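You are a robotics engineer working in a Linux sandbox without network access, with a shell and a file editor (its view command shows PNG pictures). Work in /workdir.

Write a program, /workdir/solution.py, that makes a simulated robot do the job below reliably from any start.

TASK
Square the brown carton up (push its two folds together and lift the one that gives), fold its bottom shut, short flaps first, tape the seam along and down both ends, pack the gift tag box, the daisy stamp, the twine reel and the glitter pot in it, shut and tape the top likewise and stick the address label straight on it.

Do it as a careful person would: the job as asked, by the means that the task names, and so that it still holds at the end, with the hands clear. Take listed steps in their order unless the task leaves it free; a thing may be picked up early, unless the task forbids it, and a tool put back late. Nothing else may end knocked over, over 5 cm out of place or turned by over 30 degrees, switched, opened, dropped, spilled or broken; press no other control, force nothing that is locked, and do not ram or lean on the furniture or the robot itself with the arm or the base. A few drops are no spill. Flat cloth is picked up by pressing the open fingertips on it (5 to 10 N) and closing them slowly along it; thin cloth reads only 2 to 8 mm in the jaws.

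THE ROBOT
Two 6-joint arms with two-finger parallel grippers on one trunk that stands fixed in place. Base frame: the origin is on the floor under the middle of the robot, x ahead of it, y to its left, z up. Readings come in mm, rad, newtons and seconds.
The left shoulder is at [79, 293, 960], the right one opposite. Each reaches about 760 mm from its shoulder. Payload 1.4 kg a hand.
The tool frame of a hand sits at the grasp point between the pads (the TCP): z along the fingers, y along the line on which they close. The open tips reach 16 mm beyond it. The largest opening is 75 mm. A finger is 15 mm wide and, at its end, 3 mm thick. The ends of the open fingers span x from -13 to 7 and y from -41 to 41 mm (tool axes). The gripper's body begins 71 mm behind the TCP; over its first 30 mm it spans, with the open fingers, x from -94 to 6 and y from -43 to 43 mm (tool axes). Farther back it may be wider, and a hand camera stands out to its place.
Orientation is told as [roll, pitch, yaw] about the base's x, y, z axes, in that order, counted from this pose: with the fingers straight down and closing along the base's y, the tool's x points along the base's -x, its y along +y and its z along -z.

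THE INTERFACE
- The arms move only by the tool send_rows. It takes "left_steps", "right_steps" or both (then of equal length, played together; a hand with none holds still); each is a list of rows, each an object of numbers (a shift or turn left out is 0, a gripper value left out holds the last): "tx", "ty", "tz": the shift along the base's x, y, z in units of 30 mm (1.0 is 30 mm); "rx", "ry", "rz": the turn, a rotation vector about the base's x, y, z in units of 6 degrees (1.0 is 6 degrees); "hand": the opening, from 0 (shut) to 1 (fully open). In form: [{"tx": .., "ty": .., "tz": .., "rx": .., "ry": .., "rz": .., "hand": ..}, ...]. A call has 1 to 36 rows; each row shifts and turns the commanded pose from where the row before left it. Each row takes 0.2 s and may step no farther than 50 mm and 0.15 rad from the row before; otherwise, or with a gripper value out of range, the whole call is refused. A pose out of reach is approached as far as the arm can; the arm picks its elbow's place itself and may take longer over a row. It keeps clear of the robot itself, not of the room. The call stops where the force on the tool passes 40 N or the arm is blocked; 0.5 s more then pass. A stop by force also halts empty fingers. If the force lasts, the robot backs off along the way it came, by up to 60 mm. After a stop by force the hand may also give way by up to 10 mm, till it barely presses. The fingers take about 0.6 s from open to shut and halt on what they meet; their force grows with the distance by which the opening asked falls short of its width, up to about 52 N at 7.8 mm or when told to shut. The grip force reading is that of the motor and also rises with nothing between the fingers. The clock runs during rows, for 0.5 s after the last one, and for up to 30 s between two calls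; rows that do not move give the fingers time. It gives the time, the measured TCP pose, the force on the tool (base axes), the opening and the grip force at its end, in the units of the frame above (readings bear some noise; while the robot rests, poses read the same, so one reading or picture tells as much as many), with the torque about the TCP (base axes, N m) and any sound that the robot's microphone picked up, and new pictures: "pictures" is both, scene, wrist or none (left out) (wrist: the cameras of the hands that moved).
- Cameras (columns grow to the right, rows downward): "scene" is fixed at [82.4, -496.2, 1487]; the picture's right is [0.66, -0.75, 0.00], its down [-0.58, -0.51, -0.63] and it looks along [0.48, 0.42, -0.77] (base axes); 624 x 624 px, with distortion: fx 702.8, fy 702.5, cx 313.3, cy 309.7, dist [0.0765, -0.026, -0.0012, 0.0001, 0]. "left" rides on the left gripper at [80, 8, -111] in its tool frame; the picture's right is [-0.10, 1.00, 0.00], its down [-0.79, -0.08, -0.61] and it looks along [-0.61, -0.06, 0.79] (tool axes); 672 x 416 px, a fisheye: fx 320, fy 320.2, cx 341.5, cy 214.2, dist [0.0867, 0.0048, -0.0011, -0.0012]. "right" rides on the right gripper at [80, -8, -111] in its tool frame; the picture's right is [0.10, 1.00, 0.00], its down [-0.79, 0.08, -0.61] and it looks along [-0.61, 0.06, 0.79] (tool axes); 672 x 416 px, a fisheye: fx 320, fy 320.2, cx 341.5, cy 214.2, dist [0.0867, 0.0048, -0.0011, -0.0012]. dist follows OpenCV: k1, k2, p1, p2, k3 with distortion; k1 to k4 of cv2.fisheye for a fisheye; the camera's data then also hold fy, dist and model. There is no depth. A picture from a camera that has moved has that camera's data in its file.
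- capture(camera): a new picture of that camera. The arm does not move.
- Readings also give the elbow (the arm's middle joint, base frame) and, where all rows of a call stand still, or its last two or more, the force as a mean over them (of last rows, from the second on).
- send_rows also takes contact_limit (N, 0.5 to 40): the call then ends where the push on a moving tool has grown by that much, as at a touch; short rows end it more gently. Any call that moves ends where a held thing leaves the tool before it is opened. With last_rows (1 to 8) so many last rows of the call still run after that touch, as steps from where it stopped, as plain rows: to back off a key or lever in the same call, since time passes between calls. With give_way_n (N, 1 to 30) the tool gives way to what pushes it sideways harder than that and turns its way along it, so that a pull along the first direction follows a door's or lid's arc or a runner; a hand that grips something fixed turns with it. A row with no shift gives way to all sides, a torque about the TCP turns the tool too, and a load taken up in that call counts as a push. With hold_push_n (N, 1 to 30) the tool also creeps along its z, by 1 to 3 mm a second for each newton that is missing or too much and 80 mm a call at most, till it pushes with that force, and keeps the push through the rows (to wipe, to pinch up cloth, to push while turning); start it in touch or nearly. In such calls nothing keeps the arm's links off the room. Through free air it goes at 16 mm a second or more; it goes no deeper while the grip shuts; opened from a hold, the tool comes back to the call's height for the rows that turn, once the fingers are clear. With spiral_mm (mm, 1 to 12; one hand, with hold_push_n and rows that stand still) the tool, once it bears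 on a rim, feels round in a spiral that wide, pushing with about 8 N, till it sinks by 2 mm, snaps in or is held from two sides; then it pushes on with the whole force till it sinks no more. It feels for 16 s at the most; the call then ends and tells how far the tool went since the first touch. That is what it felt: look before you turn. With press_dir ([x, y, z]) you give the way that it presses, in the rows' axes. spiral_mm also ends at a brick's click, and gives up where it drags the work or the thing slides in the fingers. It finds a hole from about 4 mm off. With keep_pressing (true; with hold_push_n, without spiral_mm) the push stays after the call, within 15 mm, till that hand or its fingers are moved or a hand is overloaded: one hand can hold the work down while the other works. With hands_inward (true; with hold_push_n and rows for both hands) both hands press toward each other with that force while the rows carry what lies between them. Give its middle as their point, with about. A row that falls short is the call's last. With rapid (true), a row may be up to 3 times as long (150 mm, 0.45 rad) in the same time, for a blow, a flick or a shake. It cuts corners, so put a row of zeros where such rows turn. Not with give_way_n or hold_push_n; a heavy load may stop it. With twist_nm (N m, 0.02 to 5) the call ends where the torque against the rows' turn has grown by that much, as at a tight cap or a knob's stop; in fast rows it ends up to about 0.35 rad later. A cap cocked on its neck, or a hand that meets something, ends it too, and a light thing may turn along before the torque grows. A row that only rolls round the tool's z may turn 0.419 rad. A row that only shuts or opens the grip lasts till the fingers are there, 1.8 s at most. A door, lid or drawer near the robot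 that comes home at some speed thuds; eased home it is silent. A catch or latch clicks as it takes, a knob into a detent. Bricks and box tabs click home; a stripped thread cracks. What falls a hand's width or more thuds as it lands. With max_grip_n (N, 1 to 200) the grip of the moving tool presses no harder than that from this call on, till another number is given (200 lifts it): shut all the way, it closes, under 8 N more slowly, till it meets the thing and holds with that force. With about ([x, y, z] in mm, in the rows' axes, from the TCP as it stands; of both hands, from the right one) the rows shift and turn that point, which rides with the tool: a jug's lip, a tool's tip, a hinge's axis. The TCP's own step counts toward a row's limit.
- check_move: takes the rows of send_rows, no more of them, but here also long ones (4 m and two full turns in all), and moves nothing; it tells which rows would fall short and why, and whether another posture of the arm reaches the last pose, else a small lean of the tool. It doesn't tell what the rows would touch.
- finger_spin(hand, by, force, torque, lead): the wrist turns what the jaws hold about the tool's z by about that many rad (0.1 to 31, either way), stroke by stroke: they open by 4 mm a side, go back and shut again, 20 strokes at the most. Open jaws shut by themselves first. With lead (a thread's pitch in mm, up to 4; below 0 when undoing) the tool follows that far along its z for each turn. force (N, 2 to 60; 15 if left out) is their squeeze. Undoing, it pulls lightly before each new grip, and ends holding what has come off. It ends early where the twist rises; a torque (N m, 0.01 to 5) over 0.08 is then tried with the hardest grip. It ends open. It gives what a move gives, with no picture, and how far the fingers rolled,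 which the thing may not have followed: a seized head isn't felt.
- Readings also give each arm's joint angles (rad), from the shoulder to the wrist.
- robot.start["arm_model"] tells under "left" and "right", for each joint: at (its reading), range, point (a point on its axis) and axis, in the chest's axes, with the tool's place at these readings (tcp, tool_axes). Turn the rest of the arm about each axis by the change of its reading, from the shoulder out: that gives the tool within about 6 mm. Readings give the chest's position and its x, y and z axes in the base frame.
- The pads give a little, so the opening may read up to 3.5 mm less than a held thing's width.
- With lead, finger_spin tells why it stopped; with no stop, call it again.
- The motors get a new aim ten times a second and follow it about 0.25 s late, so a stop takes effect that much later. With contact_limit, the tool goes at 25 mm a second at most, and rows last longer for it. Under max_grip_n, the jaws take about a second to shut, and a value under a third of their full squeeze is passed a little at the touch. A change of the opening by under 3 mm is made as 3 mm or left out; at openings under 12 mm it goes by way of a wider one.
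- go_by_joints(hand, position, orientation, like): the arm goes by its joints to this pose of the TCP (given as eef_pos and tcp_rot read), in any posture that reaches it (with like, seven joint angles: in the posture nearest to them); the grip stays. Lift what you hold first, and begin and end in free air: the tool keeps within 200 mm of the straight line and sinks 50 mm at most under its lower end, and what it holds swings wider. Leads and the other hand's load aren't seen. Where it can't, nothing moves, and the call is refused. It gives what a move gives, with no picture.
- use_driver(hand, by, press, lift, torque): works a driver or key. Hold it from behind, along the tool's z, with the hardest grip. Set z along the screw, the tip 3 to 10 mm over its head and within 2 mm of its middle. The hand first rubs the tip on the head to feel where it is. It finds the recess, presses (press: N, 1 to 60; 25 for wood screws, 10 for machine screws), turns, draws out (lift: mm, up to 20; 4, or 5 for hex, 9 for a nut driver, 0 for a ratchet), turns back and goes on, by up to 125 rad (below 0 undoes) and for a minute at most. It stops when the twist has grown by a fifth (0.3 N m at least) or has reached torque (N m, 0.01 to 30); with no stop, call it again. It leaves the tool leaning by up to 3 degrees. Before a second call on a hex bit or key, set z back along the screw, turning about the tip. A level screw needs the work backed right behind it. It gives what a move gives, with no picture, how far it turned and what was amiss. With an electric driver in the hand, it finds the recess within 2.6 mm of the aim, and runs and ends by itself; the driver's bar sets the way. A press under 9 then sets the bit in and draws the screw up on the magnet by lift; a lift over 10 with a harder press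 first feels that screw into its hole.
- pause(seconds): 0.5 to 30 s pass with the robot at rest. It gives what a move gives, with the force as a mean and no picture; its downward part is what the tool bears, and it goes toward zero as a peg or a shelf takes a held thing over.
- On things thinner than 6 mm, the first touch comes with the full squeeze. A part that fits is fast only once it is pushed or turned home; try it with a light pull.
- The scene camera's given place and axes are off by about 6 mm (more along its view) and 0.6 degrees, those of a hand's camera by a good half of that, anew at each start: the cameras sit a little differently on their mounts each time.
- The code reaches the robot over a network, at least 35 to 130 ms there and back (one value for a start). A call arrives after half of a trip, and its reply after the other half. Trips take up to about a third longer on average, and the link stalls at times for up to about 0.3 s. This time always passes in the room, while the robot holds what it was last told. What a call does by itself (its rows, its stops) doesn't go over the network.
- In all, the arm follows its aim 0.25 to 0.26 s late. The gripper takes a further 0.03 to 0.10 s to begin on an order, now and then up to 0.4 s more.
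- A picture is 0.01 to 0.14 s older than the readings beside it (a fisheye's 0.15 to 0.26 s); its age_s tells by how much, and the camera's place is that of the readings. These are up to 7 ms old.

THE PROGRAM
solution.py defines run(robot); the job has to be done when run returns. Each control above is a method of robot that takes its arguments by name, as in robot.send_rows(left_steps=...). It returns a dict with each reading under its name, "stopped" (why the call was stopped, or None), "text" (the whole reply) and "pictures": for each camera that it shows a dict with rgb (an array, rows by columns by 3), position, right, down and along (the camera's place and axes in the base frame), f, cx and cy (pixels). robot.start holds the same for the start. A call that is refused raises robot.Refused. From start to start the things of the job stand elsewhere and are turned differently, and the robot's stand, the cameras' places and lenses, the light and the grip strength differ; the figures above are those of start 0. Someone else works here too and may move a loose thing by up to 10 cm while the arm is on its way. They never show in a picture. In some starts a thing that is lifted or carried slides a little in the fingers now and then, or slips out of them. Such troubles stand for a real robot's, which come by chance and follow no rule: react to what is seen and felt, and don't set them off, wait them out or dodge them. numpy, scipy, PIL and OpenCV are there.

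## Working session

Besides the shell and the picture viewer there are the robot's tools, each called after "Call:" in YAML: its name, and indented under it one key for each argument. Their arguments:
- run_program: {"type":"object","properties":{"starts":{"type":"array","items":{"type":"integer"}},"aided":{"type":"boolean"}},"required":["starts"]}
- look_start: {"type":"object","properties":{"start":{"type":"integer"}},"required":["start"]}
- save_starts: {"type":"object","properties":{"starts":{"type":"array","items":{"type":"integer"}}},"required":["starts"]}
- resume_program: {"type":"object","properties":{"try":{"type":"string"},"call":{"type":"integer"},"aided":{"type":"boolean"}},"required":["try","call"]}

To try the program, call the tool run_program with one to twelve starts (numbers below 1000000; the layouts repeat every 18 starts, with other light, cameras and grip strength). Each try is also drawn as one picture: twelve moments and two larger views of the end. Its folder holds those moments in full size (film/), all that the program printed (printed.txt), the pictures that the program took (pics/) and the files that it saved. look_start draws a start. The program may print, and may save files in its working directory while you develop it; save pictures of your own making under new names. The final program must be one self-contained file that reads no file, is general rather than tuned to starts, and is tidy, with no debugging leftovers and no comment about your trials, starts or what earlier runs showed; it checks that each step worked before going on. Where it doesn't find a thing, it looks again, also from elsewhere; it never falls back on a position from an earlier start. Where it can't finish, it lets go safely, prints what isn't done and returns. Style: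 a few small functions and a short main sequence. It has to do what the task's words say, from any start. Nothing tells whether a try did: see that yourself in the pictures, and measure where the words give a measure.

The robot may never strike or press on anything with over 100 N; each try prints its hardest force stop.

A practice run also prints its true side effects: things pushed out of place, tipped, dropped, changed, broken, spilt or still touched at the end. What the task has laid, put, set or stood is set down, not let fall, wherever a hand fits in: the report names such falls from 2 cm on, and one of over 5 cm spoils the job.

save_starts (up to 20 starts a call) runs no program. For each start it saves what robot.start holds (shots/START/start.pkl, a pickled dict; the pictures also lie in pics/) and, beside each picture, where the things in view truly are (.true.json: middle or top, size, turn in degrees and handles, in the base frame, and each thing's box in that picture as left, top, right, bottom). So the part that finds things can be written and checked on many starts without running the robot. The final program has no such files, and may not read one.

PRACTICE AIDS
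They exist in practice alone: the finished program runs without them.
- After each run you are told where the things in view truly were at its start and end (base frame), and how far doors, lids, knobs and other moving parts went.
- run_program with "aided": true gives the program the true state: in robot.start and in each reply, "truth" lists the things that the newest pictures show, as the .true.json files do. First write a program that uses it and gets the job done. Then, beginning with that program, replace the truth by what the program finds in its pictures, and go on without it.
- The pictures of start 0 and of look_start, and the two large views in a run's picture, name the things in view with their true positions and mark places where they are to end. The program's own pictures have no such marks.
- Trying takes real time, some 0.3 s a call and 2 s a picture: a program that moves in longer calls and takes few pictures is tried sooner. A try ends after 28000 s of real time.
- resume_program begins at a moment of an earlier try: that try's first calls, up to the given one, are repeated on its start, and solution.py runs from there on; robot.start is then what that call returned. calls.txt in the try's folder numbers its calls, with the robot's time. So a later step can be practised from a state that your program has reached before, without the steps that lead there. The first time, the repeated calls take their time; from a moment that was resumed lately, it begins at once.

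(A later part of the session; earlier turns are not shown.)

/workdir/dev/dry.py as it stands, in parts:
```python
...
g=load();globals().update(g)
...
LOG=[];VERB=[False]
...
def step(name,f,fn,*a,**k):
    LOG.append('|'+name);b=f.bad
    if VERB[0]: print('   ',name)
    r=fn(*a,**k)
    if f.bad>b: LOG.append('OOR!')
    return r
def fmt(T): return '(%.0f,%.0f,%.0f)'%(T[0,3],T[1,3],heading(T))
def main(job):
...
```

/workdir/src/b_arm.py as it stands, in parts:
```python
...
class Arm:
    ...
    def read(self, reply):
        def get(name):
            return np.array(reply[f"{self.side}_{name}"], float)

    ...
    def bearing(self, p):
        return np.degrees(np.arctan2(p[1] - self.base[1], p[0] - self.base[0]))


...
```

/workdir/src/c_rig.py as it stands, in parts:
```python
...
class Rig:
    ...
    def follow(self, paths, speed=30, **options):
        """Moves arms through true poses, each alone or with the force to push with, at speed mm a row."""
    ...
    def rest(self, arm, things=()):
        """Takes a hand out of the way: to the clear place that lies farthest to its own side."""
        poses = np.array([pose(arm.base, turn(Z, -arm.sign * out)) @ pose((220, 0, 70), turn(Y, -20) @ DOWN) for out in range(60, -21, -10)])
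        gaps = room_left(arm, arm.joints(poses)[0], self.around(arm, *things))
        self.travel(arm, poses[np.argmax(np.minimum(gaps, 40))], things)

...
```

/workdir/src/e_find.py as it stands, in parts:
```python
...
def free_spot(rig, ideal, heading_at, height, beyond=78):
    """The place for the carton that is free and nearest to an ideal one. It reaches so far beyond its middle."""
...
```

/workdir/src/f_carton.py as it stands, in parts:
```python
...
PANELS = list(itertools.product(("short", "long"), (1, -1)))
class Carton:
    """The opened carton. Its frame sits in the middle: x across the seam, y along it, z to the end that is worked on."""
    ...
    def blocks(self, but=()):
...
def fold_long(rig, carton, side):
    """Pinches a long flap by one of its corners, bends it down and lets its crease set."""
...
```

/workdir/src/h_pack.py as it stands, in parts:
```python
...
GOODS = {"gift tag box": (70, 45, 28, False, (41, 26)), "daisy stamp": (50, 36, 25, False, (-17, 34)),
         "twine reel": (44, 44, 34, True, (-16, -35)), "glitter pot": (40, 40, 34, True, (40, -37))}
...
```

```bash
cd /workdir; cat dev/harness.py dev/e7.py; cat lg.sh; cat dev/common.py dev/dry.py dev/d1.py dev/d2.py
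```

```text
# ---- development harness
import pickle, json, os, time, traceback
np.set_printoptions(precision=1, suppress=True, linewidth=200)
import sys, types, base64, io
MOD = sys.modules['job'] = types.ModuleType('job')
for _n, _c in list(globals().items()):
    if isinstance(_c, type) and _c.__module__ == __name__:
        _c.__module__ = 'job'; setattr(MOD, _n, _c)
class Counted:
    def __init__(self, robot, n=0):
        self._r, self.n, self.start, self.Refused, self.last, self.t = robot, n, robot.start, robot.Refused, robot.start, 0
        self.shots = []
    def __getattr__(self, name):
        f = getattr(self._r, name)
        def g(**kw):
            self.n += 1
            r = f(**kw)
            self.last = r; self.t = r.get('t', self.t)
            with open('trace.txt', 'a') as o:
                o.write(f"{self.n} t={self.t} {name} {[(k, len(v) if 'steps' in k else v) for k, v in kw.items()]} stopped={r.get('stopped')} " + ' '.join(f"{s[0].upper()} {r.get(s+'_eef_pos')} F{r.get(s+'_wrist_force')} w{r.get(s+'_gripper_width')}" for s in ('left', 'right') if s+'_steps' in kw) + ' ' + ' | '.join(l for l in r['text'].split('\n') if not any(l.startswith(w) for w in ('t:', 'left_', 'right_', 'chest', 'left joints allow', 'right joints allow', 'taken'))) + '\n')
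            return r
        return g
ROBOT = [None]
def note(*a):
    with open('log.txt', 'a') as o:
        print(f'[{ROBOT[0].n}]', *a, file=o)
def checkpoint(rig, name):
    r, rig.robot = rig.robot, None
    reply, rig.reply = rig.reply, None
    pickle.dump((r.n, rig), open(f'ck_{name}.pkl', 'wb'))
    rig.robot, rig.reply = r, reply
    note('CHECKPOINT', name, 't', r.t)
def begin(robot):
    if not CK:
        ROBOT[0] = Counted(robot)
        return Rig(ROBOT[0])
    n, rig = pickle.loads(base64.b64decode(CK))
    rig.robot = ROBOT[0] = Counted(robot, n)
    rig.take(robot.pause(seconds=0.5)); ROBOT[0].n += 1
    return rig
def things(rig):
    return {t['name'].replace('brown carton ', ''): t for t in rig.robot.last.get('truth', [])}
def snap(rig, name, arm=None):
    v = rig.look(arm)
    k = len([f for f in os.listdir('.') if f.startswith('s_') and f.endswith('.png')])
    cv2.imwrite(f's_{k:02d}_{name}.png', v.rgb[..., ::-1])
    T = things(rig)
    pickle.dump(dict(view=v.__dict__, truth=T, arms={a.side: (a.now(), a.q, a.width) for a in rig.arms}), open(f's_{k:02d}_{name}.pkl', 'wb'))
    c = T.get('brown carton')
    note(name, (c['centre'], c['yaw'], c['tilt']) if c else '', ' '.join(f"{''.join(w[0] for w in n.split()[:2])}{t['now']:.0f}" for n, t in sorted(T.items(), key=lambda i: i[0].split()[1:]) if 'now' in t),
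         '| L', apply(rig.left.now(), TIP), rig.left.force, 'R', apply(rig.right.now(), TIP), rig.right.force)
    return v

def state(rig, name):
    rig.take(rig.robot.pause(seconds=0.5))
    T = things(rig); c = T.get('brown carton')
    note(name, (c['centre'], c['yaw'], c['tilt']) if c else '', ' '.join(f"{''.join(w[0] for w in n.split()[:2])}{t['now']:.1f}" for n, t in sorted(T.items(), key=lambda i: i[0].split()[1:]) if 'now' in t),
         '| L', apply(rig.left.now(), TIP), np.array(rig.reply['left_mean force']), 'R', apply(rig.right.now(), TIP), np.array(rig.reply['right_mean force']))
def wall(rig):
    T = things(rig)
    return T['left wall']['now'] if 'left wall' in T else T['right wall']['now'] if 'right wall' in T else 180 - T['back wall']['now']

def joints_log(rig):
    out=[]
    for a in rig.arms:
        fr=a.frames(a.q); p=fr[-1][:3,3]; F=np.array(rig.reply.get(a.side+'_mean force',a.force)); M=np.array(rig.reply[a.side+'_torque'])
        tau=[(f[:3,:3]@ax)@(np.cross((p-f[:3,3])/1000,F)+M) for f,ax in zip(fr,AXES)]
        out.append((a.side,a.joints(a.aim)[0]-a.q,np.array(tau)))
    with open('joints.pkl','ab') as o: pickle.dump(out,o)

OFFSET=vec(-9,-2,0)
def furnish_dev(rig):
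    m=rig.mat
    rig.room=dict(table=[block(m,(-245,-900,-200),(500,640,0))],wall=[block(m,(-1500,630,-700),(700,900,1500))],
      trunk=[block(np.eye(4),(-300,-400,0),(150,400,900)),block(np.eye(4),(-900,-900,1380),(1200,900,1900))],
      leaflet=[block(m@pose((160,0,0),turn(Y,42)),(0,-230,0),(150,230,360))],
      feeder=[block(flat_pose(596,103,0),(-85,-62,0),(62,62,78))],tray=[block(flat_pose(371,123,0),(-92,-92,0),(92,92,14)),block(flat_pose(371,123,0),(-72,-72,0),(72,72,40))],
      cloth=[block(m,(70,400,0),(330,630,130))],bin=[block(m,(130,-700,0),(400,-430,100))],
      gun=[block(flat_pose(446,-527,0),(-155,-30,0),(-20,0,48)),block(flat_pose(446,-527,0),(-30,-62,0),(155,67,58))])
def upgrade(rig):
    fresh=Arm('left')
    for a in rig.arms:
        for k,v in fresh.__dict__.items(): a.__dict__.setdefault(k,v)
def true_carton(rig):
    """Frame from the truth: x from the back wall to the front wall."""
    T=things(rig); return {k:vec(*T[k]['centre'])+OFFSET for k in ('brown carton','back wall','left wall','right wall') if k in T}

def weigh(rig, arm, n=2):
    T, out = arm.goal, []
    for dz in (20, -20) * n:
        rig.follow({arm: [pose((0, 0, dz)) @ T, T]}, speed=10)
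        rig.take(rig.robot.pause(seconds=1)); out.append(np.r_[rig.reply[arm.side + '_mean force'], np.array(rig.reply[arm.side + '_torque']) * 100])
    return np.mean(out, 0)
def true_gun(rig):
    g = things(rig).get('blue tape gun')
    return g and (g['centre'], g['yaw'], g['tilt'], g.get('handles'))
def aim_camera(rig, arm, target, far=220, things=(), prefer=None):
    mount = inv(arm.reading) @ View(rig.robot.capture(camera=arm.side)['pictures'][arm.side]).told
    look = ORIENTATIONS @ mount[:3, :3] @ unit(vec(0, -0.45, 1))
    Ts = pose(target - look * far - ORIENTATIONS @ mount[:3, 3], ORIENTATIONS)
    marks = rate(arm, Ts[:, None], rig.around(arm, *things), touching=False)
    best = np.argmax(np.where(marks > 3, look @ unit(vec(*prefer)) + marks / 200, -9))
    rig.travel(arm, Ts[best], things)
def truth_front(rig):
    rig.look(); T = things(rig); c = T['brown carton']
    a = wall(rig) if any('wall' in k for k in T) else 90
    return flat_pose(*(vec(*c['centre']) + OFFSET)[:2], c['yaw'] + 90), a - 90
def truth_frame(rig):
    """Sets the standing carton's frame and shear from the truth."""
    F, shear = truth_front(rig)
    z = things(rig)['brown carton']['centre'][2]
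    rig.carton.T, rig.carton.shear = pose((z - TABLE) * Z) @ F @ pose(turn(Z, shear) @ X * 76.75), shear
    note('carton', rig.carton.T[:3, 3], heading(rig.carton.T).round(1), round(shear, 1))
def brief(rig, *more):
    T = things(rig); c = T.get('brown carton')
    note(*([c['centre'], c['yaw'], c['tilt']] if c else []), ' '.join(f"{''.join(w[0] for w in n.split()[:2])}{t['now']:.0f}" for n, t in sorted(T.items(), key=lambda i: i[0].split()[1:]) if 'now' in t and abs(t['now']) > 2 and n not in ('right wall', 'back wall')), *more)
def gunlog(rig, name, g2):
    R = rig.right; G = R.now() @ inv(g2); t = things(rig).get('blue tape gun'); C = inv(rig.carton.T)
    note(name, 'roller', apply(C @ G, ROLLER), 'gun err', t and vec(*t['centre']) + OFFSET - G[:3, 3], t and t['tilt'], 'F', R.force, rig.left.force, 'new', [(n, x['centre'], x.get('size')) for n, x in things(rig).items() if 'tape' in n and 'gun' not in n], rig.reply.get('sound'))
def heard(rig):
    return ''.join(l[6:] for l in rig.reply['text'].split('\n') if l.startswith('heard:'))
def gunlog(rig, name, g2):
    R = rig.right; G = inv(rig.carton.T) @ R.now() @ inv(g2); c = things(rig).get('brown carton')
    note(name, 'roller', apply(G, ROLLER), 'th %.0f' % (np.degrees(np.arctan2(G[2, 0], G[1, 0])) % 360), 'F', R.force, c and (c['centre'], c['yaw'], c['tilt']), heard(rig))
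def roll_to(rig, g2, y, z, th, fy, fz, left=None, speed=6):
    C = rig.carton.T; L, R = rig.arms
    paths = {R: [(C @ gun_on_seam(y, z, th) @ g2, C[:3, :3] @ vec(0, fy, fz))]}
    if left is not None: paths[L] = [(L.goal, C[:3, :3] @ vec(0, -0.6 * fy, -left))]
    s = rig.follow(paths, speed=speed)
    gunlog(rig, f'({y},{z},{th},{fy},{fz}){s or ""}', g2)
def locate_truth(rig, carton):
    rig.look(); T = things(rig); c = T['brown carton']; p = vec(*c['centre']) + OFFSET; old = carton.T
    if abs(old[2, 2]) > 0.7:
        h = heading(old) + wrap(c['yaw'] + 90 - heading(old), 180)
        shear = carton.shear if not any('wall' in k for k in T) else wall(rig) - 90
        if carton.folds['long', 1, -1] > 45 or carton.folds['short', 1, 1] > 45 and abs(shear) > 10: shear = 0
        carton.T = min([flat_pose(*p[:2], h, p[2]) @ pose(turn(Z, shear) @ X * 76.75 * s) for s in (1, -1)], key=lambda F: gap(F, old)[0]); carton.shear = shear
    else:
        h0 = np.degrees(np.arctan2(-old[0, 1], old[1, 1])); h = h0 + wrap(c['yaw'] + 90 - h0, 180)
        carton.T = pose((*p[:2], old[2, 3]), turn(Z, h - h0) @ old[:3, :3])
    note('locate', carton.T[:3, 3], 'h %.1f shear %.1f' % (heading(carton.T), carton.shear), 'moved %.1f %.1f' % gap(old, carton.T), 'tilt', c['tilt'])
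if 'locate' not in globals(): locate = locate_truth
def truth_goods(rig):
    rig.look(); T = things(rig)
    return {n: flat_pose(*(vec(*T[n]['centre']) + OFFSET)[:2], T[n]['yaw'], T[n]['foot_top_z'][0]) for n in GOODS if n in T}
def stage(rig, name):
    """Whether a stage has still to be run; saves a checkpoint before it."""
    done = rig.__dict__.setdefault('done', [])
    if name in done: return False
    checkpoint(rig, name); done.append(name)
    if name == STOP: raise SystemExit
    return True
def things_of(rig, name):
    t = things(rig).get(name)
    return t and (t['centre'], t['yaw'], t['tilt'])
STOP='label'
def job(rig):
    L,R=rig.arms
    if stage(rig,'open'):
        L.accept();R.accept()
        rig.G=flat_pose(446,-527,0,769)
        furnish(rig,rig.G,flat_pose(570,103,0,815),flat_pose(371,123,0),flat_pose(659,-195,0))
        rig.A=free_spot(rig,(400,-80),lambda p:R.bearing(p)-20,127)
        rig.B=free_spot(rig,(450,-70),lambda p:R.bearing(p)+27,127)
        front,_=truth_front(rig)
        open_up(rig,front)
        rig.carton=c=lying(*truth_front(rig))
        stand_up(rig,c,rig.A@pose(R=turn(Z,-c.shear/3)))
        locate(rig,c)
    c=rig.carton
    if 'top' not in rig.done and 'pack' in rig.done: rig.room['goods']=[]
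    if stage(rig,'square'):
        square(rig,c,rig.A)
        let_go(rig,L)
        locate(rig,c)
    if stage(rig,'fold'):
        fold_end(rig,c,rig.B)
    if stage(rig,'long'):
        for side in (1,-1):
            fold_long(rig,c,side)
            locate(rig,c)
        rig.rest(L,c.blocks())
    if stage(rig,'gun'):
        rig.g1,rig.G2=plan_regrasp(rig,rig.G)
        lift_gun(rig,rig.G,rig.g1,c.blocks());lay_gun(rig,rig.G2,rig.g1,c.blocks());lift_gun(rig,rig.G2,WORK_GRIP,c.blocks())
    if stage(rig,'tape'):
        tape(rig,c)
        lay_gun(rig,rig.G2,WORK_GRIP,c.blocks())
        rig.rest(R,c.blocks())
        snap(rig,'taped');locate(rig,c)
        aim_camera(rig,L,apply(c.T,(0,108,30)),200,c.blocks(),apply(c.T,(0,-1,-.5))-c.T[:3,3]);snap(rig,'end',L);rig.rest(L,c.blocks())
    if stage(rig,'tip'):
        rig.S=free_spot(rig,(470,-90),lambda p:R.bearing(p)+42,78,135);tip_over(rig,c,rig.S)
        rig.rest(R,c.blocks());rig.rest(L,c.blocks())
        locate(rig,c)
    if stage(rig,'stand'):
        rig.P=free_spot(rig,(430,-240),R.bearing,53)
        stand_up(rig,c,flat_pose(*rig.S[:2,3],heading(rig.S)+180,TABLE+TOP));c.T=c.T@pose(R=turn(Z,180));locate(rig,c);snap(rig,'stood')
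    if stage(rig,'pack'):
        rig.rest(L,c.blocks())
        rig.P=free_spot(rig,(425,-215),R.bearing,53)
        rig.follow({R:hold_flap(rig,R,c,'long',-1,rig.P)},speed=12);snap(rig,'dragged');let_go(rig,R);c.T=rig.P;locate(rig,c)
        rig.rest(R,c.blocks())
        places,packed=truth_goods(rig),{}
        for n in GOODS:
            pack(rig,R,c,n,places,packed);locate(rig,c);note(truth_goods(rig).get(n))
    if stage(rig,'top'):
        rig.A=free_spot(rig,(410,-100),lambda p:R.bearing(p)-20,53)
        rig.B=free_spot(rig,(450,-70),lambda p:R.bearing(p)+27,53)
        rig.follow({R:hold_flap(rig,R,c,'long',-1,rig.A)},speed=12);snap(rig,'dragged');c.T=rig.A;locate(rig,c)
        fold_end(rig,c,rig.B)
    if stage(rig,'long2'):
        for side in (1,-1):
            fold_long(rig,c,side)
            locate(rig,c)
        rig.rest(L,c.blocks())
    if stage(rig,'gun2'):
        lift_gun(rig,rig.G2,WORK_GRIP,c.blocks())
    if stage(rig,'tape2'):
        tape(rig,c)
        lay_gun(rig,rig.G2,WORK_GRIP,c.blocks())
        rig.rest(R,c.blocks())
        snap(rig,'taped');locate(rig,c)
    stage(rig,'label')
def run(robot):
    rig=begin(robot); upgrade(rig)
    try: job(rig)
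    except SystemExit: pass
    except Trouble as e: note('TROUBLE',e); snap(rig,'trouble')
#!/bin/bash
d=$(ls -dt /workdir/runs/* | head -1); echo $d
if [ "$1" = f ]; then sed 's/array//g' $d/log.txt; else sed 's/ [lrbf][bt]-\?[0-9.]\+//g; s/array//g' $d/log.txt; fi | sed 's/  */ /g; s/\[ /[/g; s/\.0,/,/g' | cut -c1-420
import sys,glob,pickle,json,os
sys.path.insert(0,'/workdir')
def load(*parts):
    g={}
    for f in sorted(glob.glob('/workdir/src/*.py')):
        if not parts or os.path.basename(f)[0] in parts:
            exec(compile(open(f).read(),f,'exec'),g)
    return g
import numpy as np,cv2
def start(s): return pickle.load(open(f'/workdir/shots/{s}/start.pkl','rb'))
def truth(s):
    seen={}
    for c in ['scene','left','right']:
        for t in json.load(open(f'/workdir/shots/{s}/pics/000_{c}.true.json'))['things']: seen[t['name']]=t
    return seen
def pic(path):
    d=json.load(open(path[:-4]+'.json')); d['rgb']=cv2.imread(path)[...,::-1].copy(); return d
def save(name,im,f=1):
    if im.ndim==2: im=np.dstack([im]*3)
    if f!=1: im=cv2.resize(im,None,fx=f,fy=f,interpolation=cv2.INTER_CUBIC if f>1 else cv2.INTER_AREA)
    cv2.imwrite('/workdir/v/'+name+'.png',np.clip(im,0,255).astype(np.uint8)[...,::-1])
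def grid(ims,cols):
    h=max(i.shape[0] for i in ims);w=max(i.shape[1] for i in ims)
    ims=[np.pad(i if i.ndim==3 else np.dstack([i]*3),((0,h-i.shape[0]),(0,w-i.shape[1]),(0,0))) for i in ims]
    while len(ims)%cols: ims.append(ims[0]*0)
    return np.vstack([np.hstack(ims[i:i+cols]) for i in range(0,len(ims),cols)])
np.set_printoptions(precision=2,suppress=True,linewidth=160)
def lastrun(): return sorted(glob.glob('/workdir/runs/*'),key=os.path.getmtime)[-1]
def snapview(View,run,k):
    d=lastrun() if run=='last' else '/workdir/runs/'+run
    s=pickle.load(open(sorted(glob.glob(d+'/s_*.pkl'))[k],'rb')); v=View.__new__(View); v.__dict__.update(s['view']); v.info=s; return v
"""Kinematic rehearsal of the job's steps in all layouts."""
from common import *
from fake import Fake
import time,traceback
g=load();globals().update(g)
LAY=pickle.load(open('layouts.pkl','rb'))
def true_layout(s):
    d=dict(LAY[s]);t=truth(s)
    mat=d['mat']
    if s==13: mat=d['mat']=pose((0,0,0))@mat
    off=vec(-10,-2,0)
    def P(n,z,dy=90):
        return flat_pose(*(vec(*t[n]['centre'])+off)[:2],heading(mat)+wrap(t[n]['yaw']+dy-heading(mat),180),z)
    if 'address label' in t: d['label']=P('address label',815)
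    else: d['label']=mat@pose((80,310,75))
    if 'picking tray' in t: d['tray']=P('picking tray',740)
    else: d['tray']=mat@pose((-100,320,0))
    return d
LOG=[];VERB=[False]
def setup(s):
    d=true_layout(s)
    g['note']=(lambda *a:print('     ',*a)) if VERB[0] else (lambda *a:None)
    for n in ('snap','brief','state','checkpoint','locate','gunlog'): g[n]=lambda *a,**k:None
    def best(rig,arm,paths,things,opening,cost=0):
        blocks=[p for gr in rig.room.values() for p in gr]+list(things)
        marks=g['rate'](arm,paths,blocks,opening);merits=np.where(marks>0,100+marks-cost,marks);k=np.argmax(merits)
        best.last[id(paths[k].base) if 0 else merits[k]]=marks[k]
        if VERB[0]:
            print('      best',arm.side,(marks>0).sum(),'/',len(marks),'mark %.1f'%marks[k],'along',(paths[k,1,:3,2]*100).round(),'cam',(paths[k,1,:3,0]*100).round())
            if marks[k]<=0:
                q,m=arm.joints(paths[k])
                if m.min()<0.04: print('        limit at step',m.argmin(),np.degrees(q[m.argmin()]).round())
                else:
                    gaps=np.array([room_left(arm,q,[b],opening,True) for b in blocks]);b,i=np.unravel_index(gaps.argmin(),gaps.shape)
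                    c,r=balls(arm,q,opening);ball=(distances(c,[blocks[b]])-r)[i];ball[[0,1,2,3,16,17,18,19]]+=12
                    print('        step',i,'block',b,blocks[b][1]*2,'ball',ball.argmin(),'of',len(ball),c[i,ball.argmin()].round())
        return merits[k],paths[k]
    best.last={}
    def feasible(arm,merit,path):
        LOG.append('%s%.0f'%(arm.side[0],best.last.get(merit,merit)) + ('!' if merit<=0 else ''));return path
    def route2(arm,goal,blocks,want=14):
        try: return route(arm,goal,blocks,want)
        except Trouble: LOG.append('NOWAY'+arm.side[0]+'!');return [arm.joints(goal)[0]]
    g['best'],g['feasible'],g['route']=best,feasible,route2
    poses={a:pose((270,y,1010),turn(Y,-15)@DOWN) for a,y in (('left',300),('right',-300))}
    f=Fake(g,poses);rig=Rig(f);rig.mat=d['mat']
    furnish(rig,d['gun'],d['label'],d['tray'],d['leaflet'])
    return rig,d,f
def step(name,f,fn,*a,**k):
    LOG.append('|'+name);b=f.bad
    if VERB[0]: print('   ',name)
    r=fn(*a,**k)
    if f.bad>b: LOG.append('OOR!')
    return r
def fmt(T): return '(%.0f,%.0f,%.0f)'%(T[0,3],T[1,3],heading(T))
def main(job):
    ss=[int(x) for x in sys.argv[1].split(',')] if len(sys.argv)>1 and sys.argv[1]!='all' else range(18)
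    VERB[0]=len(sys.argv)>2 and sys.argv[2]=='v'
    def one(s):
        LOG.clear();rig,d,f=setup(s);t=time.time()
        try: job(rig,d,f)
        except Trouble as e: LOG.append('TROUBLE '+str(e))
        print(s,' '.join(LOG),'t%.0f cpu%.0f'%(f.t,time.time()-t),flush=True)
    ss=list(ss)
    if len(ss)>1 and os.fork()==0:
        for s in ss[1::2]: one(s)
        os._exit(0)
    for s in (ss[::2] if len(ss)>1 else ss): one(s)
    if len(ss)>1: os.wait()
from dry import *
def job(rig,d,f):
    L,R=rig.arms
    front=flat_pose(*d['flat'][:2,3],heading(d['flat']))
    grip,G2=step('regrasp',f,plan_regrasp,rig,d['gun'])
    step('open',f,open_up,rig,front)
    c=lying(front@pose(-60*Y),-50.)
    A=free_spot(rig,(400,-80),lambda p:R.bearing(p)-20,127)
    B=free_spot(rig,(450,-70),lambda p:R.bearing(p)+27,127)
    LOG.append('A'+fmt(A)+' B'+fmt(B))
    step('stand',f,stand_up,rig,c,A@pose(R=turn(Z,-c.shear/3)))
    step('square',f,square,rig,c,A)
    let_go(rig,L)
    step('fold',f,fold_end,rig,c,B);step("long",f,fold_long,rig,c,1);fold_long(rig,c,-1)
    rig.rest(L,c.blocks())
    step('gun',f,lift_gun,rig,d['gun'],grip,c.blocks());lay_gun(rig,G2,grip,c.blocks());lift_gun(rig,G2,WORK_GRIP,c.blocks())
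    step('tape',f,tape,rig,c)
    step('lay',f,lay_gun,rig,G2,WORK_GRIP,c.blocks())
    step('tip',f,tip_over,rig,c,A)
    arm=L if heading(rig.mat)>20 else R
    P=free_spot(rig,(400,150) if arm is L else (430,-240),lambda p:arm.bearing(p),53)
    LOG.append('P'+fmt(P))
    step('stand',f,stand_up,rig,c,P)
    rig.rest(R,c.blocks());rig.rest(L,c.blocks())
    places={n:d['tray']@pose((x,y,4),turn(Z,90)) for n,(x,y) in zip(GOODS,((42,38),(-42,-42),(-42,42),(42,-47)))};packed={}
    for n in GOODS: step(n[:3],f,pack,rig,arm,c,n,places,packed)
    rig.rest(L,c.blocks())
    A=pose(-74*Z)@A;B=pose(-74*Z)@B
    way=step('drag',f,hold_flap,rig,R,c,'short',-1,A);rig.follow({R:way});c.T=A
    step('fold',f,fold_end,rig,c,B);step("long",f,fold_long,rig,c,1);fold_long(rig,c,-1)
    rig.rest(L,c.blocks());lift_gun(rig,G2,WORK_GRIP,c.blocks())
    step('tape',f,tape,rig,c)
main(job)
from dry import *
def job(rig,d,f):
    L,R=rig.arms
    B=free_spot(rig,(450,-70),lambda p:R.bearing(p)+27,127)
    LOG.append(' B'+fmt(B))
    for off in eval(os.environ.get('OFF','(40,55,70)')):
        c=Carton(B)
        for k in PANELS: c.folds[(*k,1)]=90
        rig.rest(L,c.blocks());rig.rest(R,c.blocks())
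        S=free_spot(rig,(470,-90),lambda p:R.bearing(p)+off,78);LOG.append(' S'+fmt(S))
        step('tip',f,tip_over,rig,c,S)
        rig.rest(L,c.blocks());rig.rest(R,c.blocks())
        step('stand',f,stand_up,rig,c,flat_pose(*S[:2,3],heading(S)+180,TABLE+TOP))
main(job)
```

```bash
cd /workdir; cat src/d_mat.py src/e_cal.py src/e_find.py
```

```text
# ---------------------------------------------------------------- the cutting mat as a measuring target

MAT = vec(200, 230)
GRID = 20.0


def hsv(rgb):
    """Hue in degrees, saturation and value from 0 to 1."""
    return cv2.split(cv2.cvtColor(cv2.GaussianBlur(rgb, (3, 3), 0).astype(np.float32) / 255, cv2.COLOR_RGB2HSV))


def green(view):
    h, s, v = hsv(view.rgb)
    return ((h > 115) & (h < 178) & (s > 0.17) & (v > 0.08)).astype(np.float32)


def largest(mask):
    count, labels, sizes, _ = cv2.connectedComponentsWithStats(mask.astype(np.uint8))
    return labels == 1 + np.argmax(sizes[1:, cv2.CC_STAT_AREA]) if count > 1 else np.zeros(mask.shape, bool)


def grid_marks(view, mat, reach):
    """Where the mat's lines show: points on them, their normals, and the pixels at which they were found."""
    nx, ny = np.round(MAT / GRID - 1, 1)
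    xs, ys = GRID * np.arange(-nx, nx + 0.1), GRID * np.arange(-ny, ny + 0.1)
    points = [(x, y + GRID / 2, 0) for x in xs for y in ys[:-1]]
    normals = [X] * len(points)
    points += [(x + GRID / 2, y, 0) for x in xs[:-1] for y in ys]
    normals += [Y] * (len(points) - len(normals))
    points, normals = np.array(points), np.array(normals)
    across = np.arange(-reach - 3, reach + 3.01, 0.5)
    along = np.cross(Z, normals)[:, None, None] * np.linspace(-6, 6, 9)[:, None]
    patch = apply(mat, points[:, None, None] + normals[:, None, None] * across[:, None, None] + along)
    clear = view.sample(green(view), patch).mean((1, 2)) > 0.97
    light = np.log(view.sample(view.rgb.astype(np.float32).sum(2), patch).mean(2) + 1)
    light = cv2.GaussianBlur(light, (0, 0), 1.2, sigmaY=0.01)
    ridge = light[:, 6:-6] - (light[:, :-12] + light[:, 12:]) / 2
    top = np.clip(ridge.argmax(1), 1, ridge.shape[1] - 2)
    a, b, c = (ridge[np.arange(len(top)), top + k] for k in (-1, 0, 1))
    offset = across[6:-6][top] + 0.25 * (a - c) / np.minimum(a - 2 * b + c, -1e-6)
    found, beside = (view.project(apply(mat, points + normals * (offset[:, None] + k))) for k in (0, GRID))
    good = clear & (b > 0.02) & (b >= a) & (b >= c) & (np.linalg.norm(found - beside, axis=1) > 7)
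    return apply(mat, points[good]), normals[good] @ mat[:3, :3].T, found[good]


def line_errors(view, T, points, normals, pixels):
    """Pixel distances of found marks from the lines on which they belong."""
    at = view.project(points, T)
    tangent = unit(view.project(points + np.cross(Z, normals), T) - at + 1e-9)
    return (pixels - at)[:, 0] * tangent[:, 1] - (pixels - at)[:, 1] * tangent[:, 0]


def lock_on_grid(view, mat, reaches=(7, 4, 3)):
    """Moves the view's camera till the grid fits. Returns the marks that fit."""
    for reach in reaches:
        marks = grid_marks(view, mat, reach)
        if len(marks[0]) < 25:
            return None

        def errors(six):
            return np.r_[line_errors(view, view.T @ nudge(six), *marks), six[:3] / 40, six[3:] * 10]

        fit = least_squares(errors, np.zeros(6), loss="cauchy", f_scale=reach / 6, x_scale=[1, 1, 1, 0.003, 0.003, 0.003])
        view.T = view.T @ nudge(fit.x)
    good = np.abs(fit.fun[:-6]) < 1.0
    return [part[good] for part in marks] if good.sum() >= 25 and good.mean() > 0.7 else None


def find_mat(view):
    """The mat's pose, with x pointing away from the robot. Corrects the view's camera by the grid."""
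    xs, ys = np.arange(0, 1100, 2.0), np.arange(-700, 800, 2.0)
    seen = view.rectify(green(view), pose((0, 0, TABLE)), xs, ys) > 0.5
    seen = cv2.morphologyEx(seen.astype(np.uint8), cv2.MORPH_OPEN, np.ones((3, 3)))
    rows, cols = np.nonzero(seen)
    if len(rows) < 3000:
        return None
    points = np.column_stack([xs[cols], ys[rows]])[::3]
    best = 0, None
    for degrees in np.arange(-70, 70, 0.5):
        R = turn(Z, degrees)[:2, :2]
        score, middle = 0, []
        for values, half in zip((points @ R).T, MAT.astype(int)):
            counts = np.bincount((values + 1500).astype(int), minlength=3000).astype(float)
            rise = np.convolve(counts, np.r_[np.ones(6), -2 * np.ones(6)], "same")
            fall = np.convolve(counts, np.r_[-2 * np.ones(6), np.ones(6)], "same")
            both = rise[:-2 * half] + fall[2 * half:]
            score += both.max()
            middle.append(both.argmax() + half - 1500)
        if score > best[0]:
            best = score, flat_pose(*R @ middle, degrees)
    mat = best[1]
    if not lock_on_grid(view, mat):
        return None
    slip = view.told @ inv(view.T)
    yaw = flat_pose(0, 0, heading(slip), 0)
    moved = np.mean([apply(slip, p) - apply(yaw, p) for p in (mat[:3, 3], view.T[:3, 3])], axis=0)
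    back = pose(moved * (1, 1, 0), yaw[:3, :3])
    view.T = back @ view.T
    return back @ mat


def tan(view):
    h, s, v = hsv(view.rgb)
    return ((h > 15) & (h < 55) & (s > 0.24) & (v > 0.2)).astype(np.float32)


def mat_map(view, mat):
    """The table seen from above, 2 mm a pixel: 1 on the bare mat, -1 off it, 0 where unknown."""
    span = np.arange(-500, 500, 2.0)
    chart = view.rectify(green(view) - tan(view), mat, span, span)
    chart[np.abs(span) > MAT[1]] = -1
    chart[:, np.abs(span) > MAT[0]] = -1
    return chart


def catch_grid(view, mat, doubt):
    """Tries tilts, turns and heights of the camera till the mat's lines fall on one lattice, and shifts that onto the grid."""
    light = np.log(view.rgb.astype(np.float32).sum(2) + 1)
    ridge = cv2.GaussianBlur(light, (0, 0), 0.8) - cv2.GaussianBlur(light, (0, 0), 2.5)
    T = inv(mat) @ view.T
    rows, cols = np.nonzero((ridge > 0.012) & (cv2.erode(green(view), np.ones((11, 11))) > 0))
    if len(rows) < 300:
        return False
    rays = view.rays(np.column_stack([cols, rows])) @ mat[:3, :3]
    rays = rays[-rays[:, 2] > T[2, 3] / 520]
    rays = rays[::len(rays) // 700 + 1].astype(np.float32)
    tilts, best = np.arange(-doubt, doubt + 0.1), (-1,)
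    trials = [(turn(Z, yaw), T[2, 3] + lift) for yaw in tilts[::2] for lift in range(-21, 22, 7)]
    spread = np.float32([R[:2, :2] * height * 2 * np.pi / GRID for R, height in trials])
    for R in (turn(X, a) @ turn(Y, b) for a in tilts for b in tilts):
        d = rays @ R.T.astype(np.float32)
        phase = spread @ (d[:, :2] / -d[:, 2:]).T
        waves = np.cos(phase).sum(2) + 1j * np.sin(phase).sum(2)
        k = np.abs(waves).sum(1).argmax()
        if np.abs(waves[k]).sum() > best[0]:
            best = np.abs(waves[k]).sum(), trials[k][0] @ R, trials[k][1], np.angle(waves[k])
    _, R, height, phase = best
    place = T[:2, 3] + wrap(MAT - phase * GRID / (2 * np.pi) - T[:2, 3], GRID)
    view.T = mat @ pose((*place, height), R @ T[:3, :3])
    return True


def choose_cell(view, mat, chart):
    """Shifts the camera by whole cells to where the mat's outline fits the chart."""
    kind = (green(view) - tan(view))[2::4, 2::4]
    rows, cols = np.nonzero(kind)
    hits = apply(inv(mat), view.at_height(np.column_stack([cols, rows]) * 4 + 2, TABLE))[:, :2]
    shifts = [GRID * vec(i, j) for i in range(-2, 3) for j in range(-2, 3)]
    scores = [ndimage.map_coordinates(chart, ((hits + shift + 500) / 2).T[::-1], order=0) @ kind[rows, cols] for shift in shifts]
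    view.T = pose(mat[:3, :2] @ shifts[np.argmax(scores)]) @ view.T


def lock_hand_view(view, mat, chart):
    """Finds a hand camera's true pose from the mat. Returns the marks that fit, or None."""
    if not catch_grid(view, mat, 8):
        return None
    choose_cell(view, mat, chart)
    marks = lock_on_grid(view, mat, (5, 3, 3))
    return marks if marks and len(marks[0]) > 60 and line_errors(view, view.T, *marks).std() < 0.33 else None


def survey_poses(rig, arm, mount):
    """Hand poses of varied posture from which the camera sees the bare part of the mat."""
    poses = []
    for tilt, swing, roll, height in ((5, 0, 0, 270), (10, 25, 55, 250), (25, -10, 85, 300), (0, -25, 30, 230),
                                      (30, 0, -10, 330), (5, -25, -55, 250), (20, 15, -85, 290), (0, 25, -30, 230)):
        options = []
        for more in range(0, 50, 5):
            for spot in ((60, 0), (60, 100), (60, -100), (0, 0), (0, 130), (0, -130), (-80, 130), (-80, -130)):
                target = apply(rig.mat, (*spot, 0))
                R = turn(Z, arm.bearing(target)) @ turn(Y, -tilt - more) @ turn(X, swing) @ turn(Z, roll) @ DOWN
                look = R @ mount[:3, :3] @ unit(vec(0, -0.3, 1))
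                T = pose(target + look * height / max(-look[2], 0.5) * -1 - R @ mount[:3, 3], R)
                if arm.margin(T) > 0.12 and T[2, 3] > TABLE + 110 and apply(inv(rig.mat), T[:3, 3])[0] < 60 and T[0, 3] > 220:
                    options.append((more + np.hypot(spot[0] - 60, spot[1]) / 8, T))
        if options:
            poses.append(min(options, key=lambda option: option[0])[1])
    return poses


def fit_arm(arm, shots, mat, chart):
    """Fits the arm's errors to its pictures of the mat. Returns how many of them agree with the fit."""
    shots = [(view, reading) for view, reading in shots if lock_hand_view(view, mat, chart)]

    def misses(x):
        offs = [inv(view.T) @ arm.camera(view, reading, x * SPREAD) for view, reading in shots]
        return np.reshape([np.r_[T[:3, 3] / 0.6, rotvec(T[:3, :3]) / 0.002] for T in offs], (-1, 6))

    x = np.zeros(len(SPREAD))
    for loss in ("soft_l1", "linear"):
        x = least_squares(lambda x: np.r_[misses(x).ravel(), x], x, loss=loss, max_nfev=25).x
        note(np.linalg.norm(misses(x), axis=1))
        shots = [shot for shot, miss in zip(shots, misses(x)) if np.linalg.norm(miss) < 7]
    arm.errors = x * SPREAD
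    return len(shots)


def calibrate(rig):
    """Measures the scene camera and both arms against the mat."""
    rig.park(*rig.arms)
    scene = rig.look()
    rig.mat = find_mat(scene)
    if rig.mat is None:
        raise Trouble("the cutting mat was not found")
    rig.scene_camera = scene.T
    chart = mat_map(scene, rig.mat)
    for arm in rig.arms:
        mount = inv(arm.reading) @ rig.look(arm).told
        shots = []
        for T in survey_poses(rig, arm, mount):
            rig.move({arm: T}, speed=45)
            shots.append((rig.look(arm), arm.reading))
        agree = fit_arm(arm, shots, rig.mat, chart)
        note(arm.side, len(shots), agree, np.degrees(arm.errors[:6]), arm.errors[6:9], arm.errors[12:15])
        if agree < 4:
            raise Trouble(f"the {arm.side} arm could not be measured against the mat")
        rig.park(arm)


# ---------------------------------------------------------------- finding things with flat tops

def box(x0, x1, y0, y1):
    return vec([x0, y0], [x1, y0], [x1, y1], [x0, y1])


def disc(radius, at=(0, 0)):
    return at + radius * turn(Z, np.arange(0, 360, 10))[:, :2, 0]


def coloured(view, hues=(0, 360), saturations=(0, 1), values=(0, 1)):
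    mask = np.ones(view.rgb.shape[:2], bool)
    for channel, (low, high) in zip(hsv(view.rgb), (hues, saturations, values)):
        mask &= (channel >= low) & (channel <= high)
    return mask


def match(view, layers, guess, reach, angles, step, rim=8):
    """The pose near a guess in which level outlines, each (mask, height, corners), fit best, and how well: 1 is perfect."""
    size = int((max(np.linalg.norm(corners, axis=1).max() for *_, corners in layers) + rim) / step) + 1
    span = step * np.arange(-size - int(reach / step), size + int(reach / step) + 1)
    charts = [view.rectify(2 * mask.astype(np.float32) - 1, guess @ pose(height * Z), span, span) for mask, height, _ in layers]
    ring = cv2.getStructuringElement(cv2.MORPH_ELLIPSE, (2 * int(rim / step) + 1,) * 2)
    scores = np.zeros((len(angles), *[len(span) - 2 * size] * 2), np.float32)
    for k, angle in enumerate(angles):
        for chart, (*_, corners) in zip(charts, layers):
            shape = np.zeros((2 * size + 1,) * 2, np.uint8)
            cv2.fillPoly(shape, [np.int32(16 * (corners @ turn(Z, angle)[:2, :2].T / step + size))], 255, cv2.LINE_AA, 4)
            shape = shape.astype(np.float32) / 255
            stamp = 2 * shape - cv2.dilate(shape, ring) - 0.7 * cv2.erode(shape, ring)
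            scores[k] += cv2.matchTemplate(chart, stamp / np.abs(stamp).sum(), cv2.TM_CCORR) / len(layers)
    top = np.unravel_index(scores.argmax(), scores.shape)
    nearby = tuple(slice(max(i - 3, 0), i + 4) for i in top)
    k, row, column = np.array(ndimage.center_of_mass(np.maximum(scores[nearby] - scores[top] + 0.02, 0))) + [part.start for part in nearby]
    return guess @ flat_pose(span[size] + step * column, span[size] + step * row, np.interp(k, range(len(angles)), angles), 0), scores[top]


def gun_layers(view):
    blue, orange = coloured(view, (195, 290), (0.1, 1), (0.12, 1)), coloured(view, (12, 45), (0.55, 1), (0.25, 1))
    return [(blue, 27, disc(37, (37, 12))), (blue, 14, box(-153, -20, -28, -4)), (blue | orange, 10, disc(56, (37, 12)))]


def label_layers(view):
    value = hsv(view.rgb)[2]
    return [(cv2.morphologyEx(np.uint8(coloured(view, saturations=(0, 0.3), values=(0.5, 1))), cv2.MORPH_CLOSE, np.ones((7, 7))) > 0, 0, box(-57, 57, -38, 38))]


def tray_layers(view):
    return [(~(tan(view) > 0) & ~(green(view) > 0), 6, box(-90, 90, -90, 90))]


def flat_layers(view):
    return [(green(view) == 0, 4, vec([-127, 100], [-51, 100], [-51, 105], [51, 105], [51, 100], [127, 100], [127, -250], [51, -250], [51, -255], [-51, -255],
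                                      [-51, -250], [-127, -250]) + (0, 75))]


def find_leaflet(view, mat):
    """The frame of the leaflet's lower edge."""
    xs, ys = np.arange(90, 300, 2.0), np.arange(-120, 160, 5.0)
    white = view.rectify(coloured(view, saturations=(0, 0.22), values=(0.4, 1)).astype(np.float32), mat, xs, ys)
    edge = xs[np.argmax(cv2.blur(white, (5, 1)) > 0.7, axis=1)] - 3
    slope, place = stats.siegelslopes(edge, ys)
    return mat @ flat_pose(place, 0, -np.degrees(np.arctan(slope)), 0)


# ---------------------------------------------------------------- the room

TABLE_EDGE = -245


def furnish(rig, gun, label, tray, leaflet):
    """Tells the rig what stands in its way."""
    mat, base = rig.mat, np.eye(4)
    rig.room = {"table": [block(mat, (TABLE_EDGE, -900, -200), (500, 640, 0))],
                "walls": [block(mat, (-1500, 630, -700), (700, 900, 1500)), block(base, (-300, -400, 0), (150, 400, 900)), block(base, (-900, -900, 1380), (1200, 900, 1900))],
                "leaflet": [block(leaflet @ pose(-10 * X, turn(Y, 42)), (0, -230, 0), (150, 230, 360))],
                "feeder": [block(label, (-36, -62, -75), (88, 62, 3)), block(label, (-57, -38, -2), (0, 38, 3))],
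                "tray": [block(tray, (-92, -92, 0), (92, 92, 14))], "goods": [block(tray, (-72, -72, 0), (72, 72, 40))],
                "rest": [block(mat, (70, 400, 0), (330, 630, 130)), block(mat, (130, -700, 0), (400, -430, 100))], "gun": gun_blocks(gun)}


def free_spot(rig, ideal, heading_at, height, beyond=78):
    """The place for the carton that is free and nearest to an ideal one. It reaches so far beyond its middle."""
    things = [part for name, group in rig.room.items() if name != "table" for part in group]
    outline = vec(*[(x, y, 15) for x in np.linspace(-78, beyond, 6) for y in np.linspace(-108, 108, 7)])
    places = apply(rig.mat, [(x, y, 0) for x in range(-170, 101, 5) for y in range(-150, 201, 5)])
    for place in places[np.argsort(np.linalg.norm(places[:, :2] - ideal, axis=1))]:
        spot = flat_pose(*place[:2], heading_at(place))
        if apply(inv(rig.mat) @ spot, outline)[:, 0].min() > TABLE_EDGE - 5 and distances(apply(spot, outline), things).min() > 25:
            return pose(height * Z) @ spot
    raise Trouble("there is no free place for the carton")
```

View /workdir/start0/pics/000_scene.png

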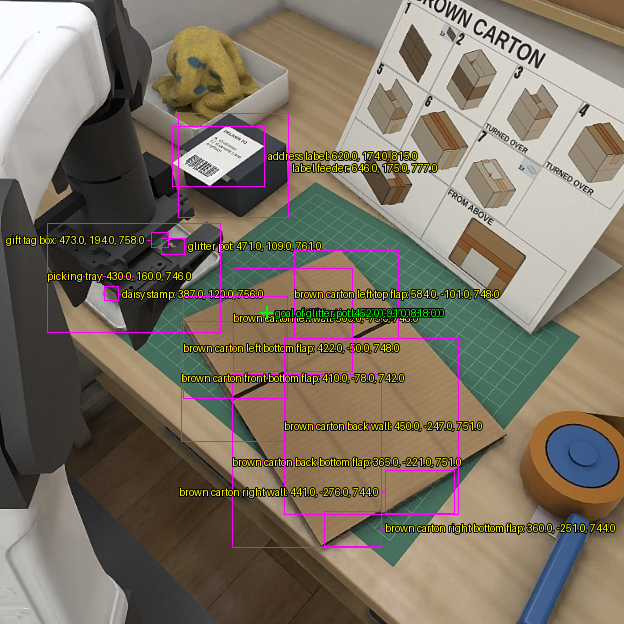

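```bash
cd /workdir; ls runs | tail -5; cat runs/084*/log.txt | cut -c1-300; ls runs/084*; cat dev/fake.py; du -sh runs; df -h . | tail -1
```

```text
080_start16
081_start16
082_start16
083_start16
084_start16
[589] CHECKPOINT top t 0
[589] choose right 255 of 660 mark 6.3 cost 4.3 along [   0.    0. -100.] cam [ 22.5 -97.4   0. ]
[597] dragged ([501.0, -105.0, 793.0], -83.0, 90) bb90 rb90 lb90 bt0 rt1 ft0 lt1 bw93 rw87 lw87 | L [ 289.1  298.4 1019. ] [ 0.8  0.3 -0.3] R [ 343.4 -175.6  880.6] [-4.1 -2.3 -2.5]
[598] locate [ 415.8 -116.4  793. ] h 7.0 shear 0.0 moved 6.7 1.3 tilt 90
[598] smooth left 0 138.7 [ 9.3  6.4  7.2  7.   7.3  7.5  6.8  5.   4.   0.5 -5.   4.9  6. ] along [  6.5 -86.4 -50.   -0.  -64.3 -76.6] cam [  0.   76.6 -64.3]
[598] smooth left 0 134.1 [ 8.4  5.6  6.6  6.6  6.8  7.   6.3  4.8  3.9  3.1 -3.6  2.5  5. ] along [-19.3 -84.4 -50.  -25.  -43.3 -86.6] cam [ -5.8  90.  -43.3]
[598] smooth left 0 237.4 [ 9.9  5.7  7.3  7.4  6.7  7.   6.1  5.1  3.9 -5.2 -5.1  4.3  7. ] along [ 18.8 -74.3 -64.3  18.8 -74.3 -64.3] cam [-17.1  62.  -76.6]
[598] TROUBLE the left hand cannot get at its work
[599] trouble ([501.0, -105.0, 793.0], -83.0, 90) bb90 rb90 lb90 bt0 rt1 ft0 lt1 bw93 rw87 lw87 | L [ 289.1  298.4 1019. ] [ 0.8  0.3 -0.3] R [ 343.4 -175.6  880.6] [-4.1 -2.3 -2.5]
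calls.txt
ck_top.pkl
film
film.png
log.txt
pics
printed.txt
s_00_dragged.pkl
s_00_dragged.png
s_01_trouble.pkl
s_01_trouble.png
solution.py
trace.txt
"""Runs solution.py against a kinematic stand-in."""
from common import *
import time
def build(path='/workdir/solution.py'):
    g={'__name__':'m'};exec(compile(open(path).read(),path,'exec'),g);return g
class Fake:
    Refused=RuntimeError
    def __init__(s,g,poses):
        s.g=g;s.arms={k:g['Arm'](k) for k in poses};s.T=dict(poses);s.w={k:75. for k in poses};s.t=0;s.start=s.reply();s.bad=0
    def reply(s):
        g=s.g;r={'t':s.t,'stopped':None,'text':'','truth':[]}
        for k,a in s.arms.items():
            T=s.T[k];q=a.joints(T)[0]
            r[k+'_eef_pos']=T[:3,3];r[k+'_tcp_rot']=g['Rotation'].from_matrix(T[:3,:3]@g['DOWN'].T).as_euler('xyz')
            r[k+'_wrist_force']=r[k+'_mean force']=r[k+'_torque']=np.zeros(3);r[k+'_gripper_width']=s.w[k]
            r[k+'_joint angles']=[a.sign*q[0],q[1],0,q[2]+np.pi/2,q[3],np.pi/2-a.sign*q[4],a.sign*q[5]]
        return r
    def send_rows(s,**kw):
        g=s.g
        for k in s.T:
            worst=1
            for r in kw.get(k+'_steps',[]):
                d=30*np.array([r['tx'],r['ty'],r['tz']]);w=np.radians(6*np.array([r['rx'],r['ry'],r['rz']]))
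                assert np.linalg.norm(d)<50 and np.linalg.norm(w)<0.15,('row too long',d,w)
                s.T[k]=g['pose'](s.T[k][:3,3]+d,g['Rotation'].from_rotvec(w).as_matrix()@s.T[k][:3,:3]);s.w[k]=75*r['hand']
                worst=min(worst,s.arms[k].margin(s.T[k]))
            if worst<0: s.bad+=1
        s.t+=0.5+0.2*max(len(v) for k,v in kw.items() if 'steps' in k)
        return s.reply()
    def pause(s,seconds): s.t+=seconds; return s.reply()
    def capture(s,camera): raise SystemExit("capture")
def prepare(g,quiet=False):
    g['note']=(lambda *a:None) if quiet else lambda *a:print(*a)
    for n in ('snap','brief','state','checkpoint','aim_camera'): g[n]=lambda *a,**k:None
    g['true_gun']=lambda rig:None
    rate=g['rate']
    def why(arm,paths,blocks,opening=None,touching=True):
        marks=rate(arm,paths,blocks,opening,touching)
        if marks.max()<=0 and not quiet:
            q,m=arm.joints(paths);ok=np.nonzero(m.min(1)>0.07)[0]
            print('   reachable',len(ok),'of',len(paths))
            if not len(ok):
                i=m.min(1).argmax();print('   best margin',m[i]*100,np.degrees(q[i,m[i].argmin()]))
            for i in ok[np.argsort(-marks[ok])[:3]]:
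                gaps=np.array([g['room_left'](arm,q[i],[b],opening,touching) for b in blocks]);b,k=np.unravel_index(gaps.argmin(),gaps.shape)
                c,r=g['balls'](arm,q[i],opening);ball=(g['distances'](c,[blocks[b]])-r)[k];ball[[0,1,2,3,16,17,18,19]]+=12*touching
                print('   along',paths[i,k,:3,2]*100,'cam',paths[i,k,:3,0]*100,'gaps',gaps.min(0),'block',b,blocks[b][1]*2,'ball',ball.argmin(),c[k,ball.argmin()])
        return marks
    g['rate']=why
    np.set_printoptions(precision=1,suppress=True,linewidth=200)
if __name__=='__main__':
    g=build();prepare(g)
    n,rig=pickle.loads(g['base64'].b64decode(g['CK']))
    g['truth_frame']=lambda r:None; fr=iter([-88.,-50.,-50]); g['truth_front']=lambda r:(g['flat_pose'](416,-140-60*((a:=next(fr))>-80),0),a)
    t=time.time();f=Fake(g,{a.side:a.reading for a in rig.arms});
    try: g['run'](f)
    except g['Trouble'] as e: print('TROUBLE',e)
    print('robot time',f.t,'cpu',time.time()-t,'bad',f.bad)
1.2G	runs
/dev/vda        252G  2.7G   79G   4% /
```

```bash
cd /workdir/dev; python3 - <<'E'
import re
s=open('dry.py').read()
s=s.replace("for n in ('snap','brief','state','checkpoint','locate','gunlog'): g[n]=lambda *a,**k:None","for n in ('snap','brief','state','checkpoint','locate','gunlog','things_of'): g[n]=lambda *a,**k:None\n    g['truth_goods']=lambda rig:{n:np.eye(4) for n in GOODS}")
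open('dry.py','w').write(s)
E
cat > d3.py <<'E'
from dry import *
def job(rig,d,f):
    L,R=rig.arms
    rig.room['goods']=[]
    for how in os.environ.get('HOW','short').split(','):
      for ideal in eval(os.environ.get('A','[(400,-80)]')):
        P=free_spot(rig,(425,-215),R.bearing,53)
        c=Carton(P)
        for k in PANELS: c.folds[(*k,-1)]=90
        rig.rest(L,c.blocks());rig.rest(R,c.blocks())
        A=free_spot(rig,ideal,lambda p:R.bearing(p)-20,53)
        B=free_spot(rig,(450,-70),lambda p:R.bearing(p)+27,53)
        LOG.append('\n   '+how+' P'+fmt(P)+' A'+fmt(A)+' B'+fmt(B))
        way=step('drag',f,hold_flap,rig,R,c,how,-1,A);rig.follow({R:way});c.T=A
        step('fold',f,fold_end,rig,c,B);step("long",f,fold_long,rig,c,1);fold_long(rig,c,-1)
main(job)
E
HOW=short,long OMP_NUM_THREADS=1 python3 d3.py 16,0,1,2
```

```text
16 
   short P(424,-215,13) A(414,-110,8) B(449,-125,51) |drag r10 |fold l78 l10 r77 |long r0 l-1! 
   long P(424,-215,13) A(414,-110,8) B(449,-125,51) |drag r7 |fold l-122! l10 r77 |long r0 l-1! t411 cpu15
0 
   short P(426,-214,13) A(401,-84,12) B(451,-84,56) |drag r10 |fold l78 l11 r77 |long r-0! OOR! l-7! 
   long P(426,-214,13) A(401,-84,12) B(451,-84,56) |drag r7 |fold l-66! l11 r77 |long r-0! OOR! l-7! t400 cpu15
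1 
   short P(426,-216,13) A(400,-81,13) B(440,-71,58) |drag r10 |fold l78 l11 r78 |long r-1! OOR! l-1! 
   long P(426,-216,13) A(400,-81,13) B(440,-71,58) |drag r7 |fold l-66! l11 r78 |long r-1! OOR! l-1! t399 cpu16
2 
   short P(417,-173,20) A(402,-78,13) B(452,-68,58) |drag r10 |fold l78 l11 r78 |long r-3! OOR! l-9! 
   long P(417,-173,20) A(402,-78,13) B(452,-68,58) |drag r7 |fold l-96! l11 r78 |long r-3! OOR! l-9! t405 cpu16
```

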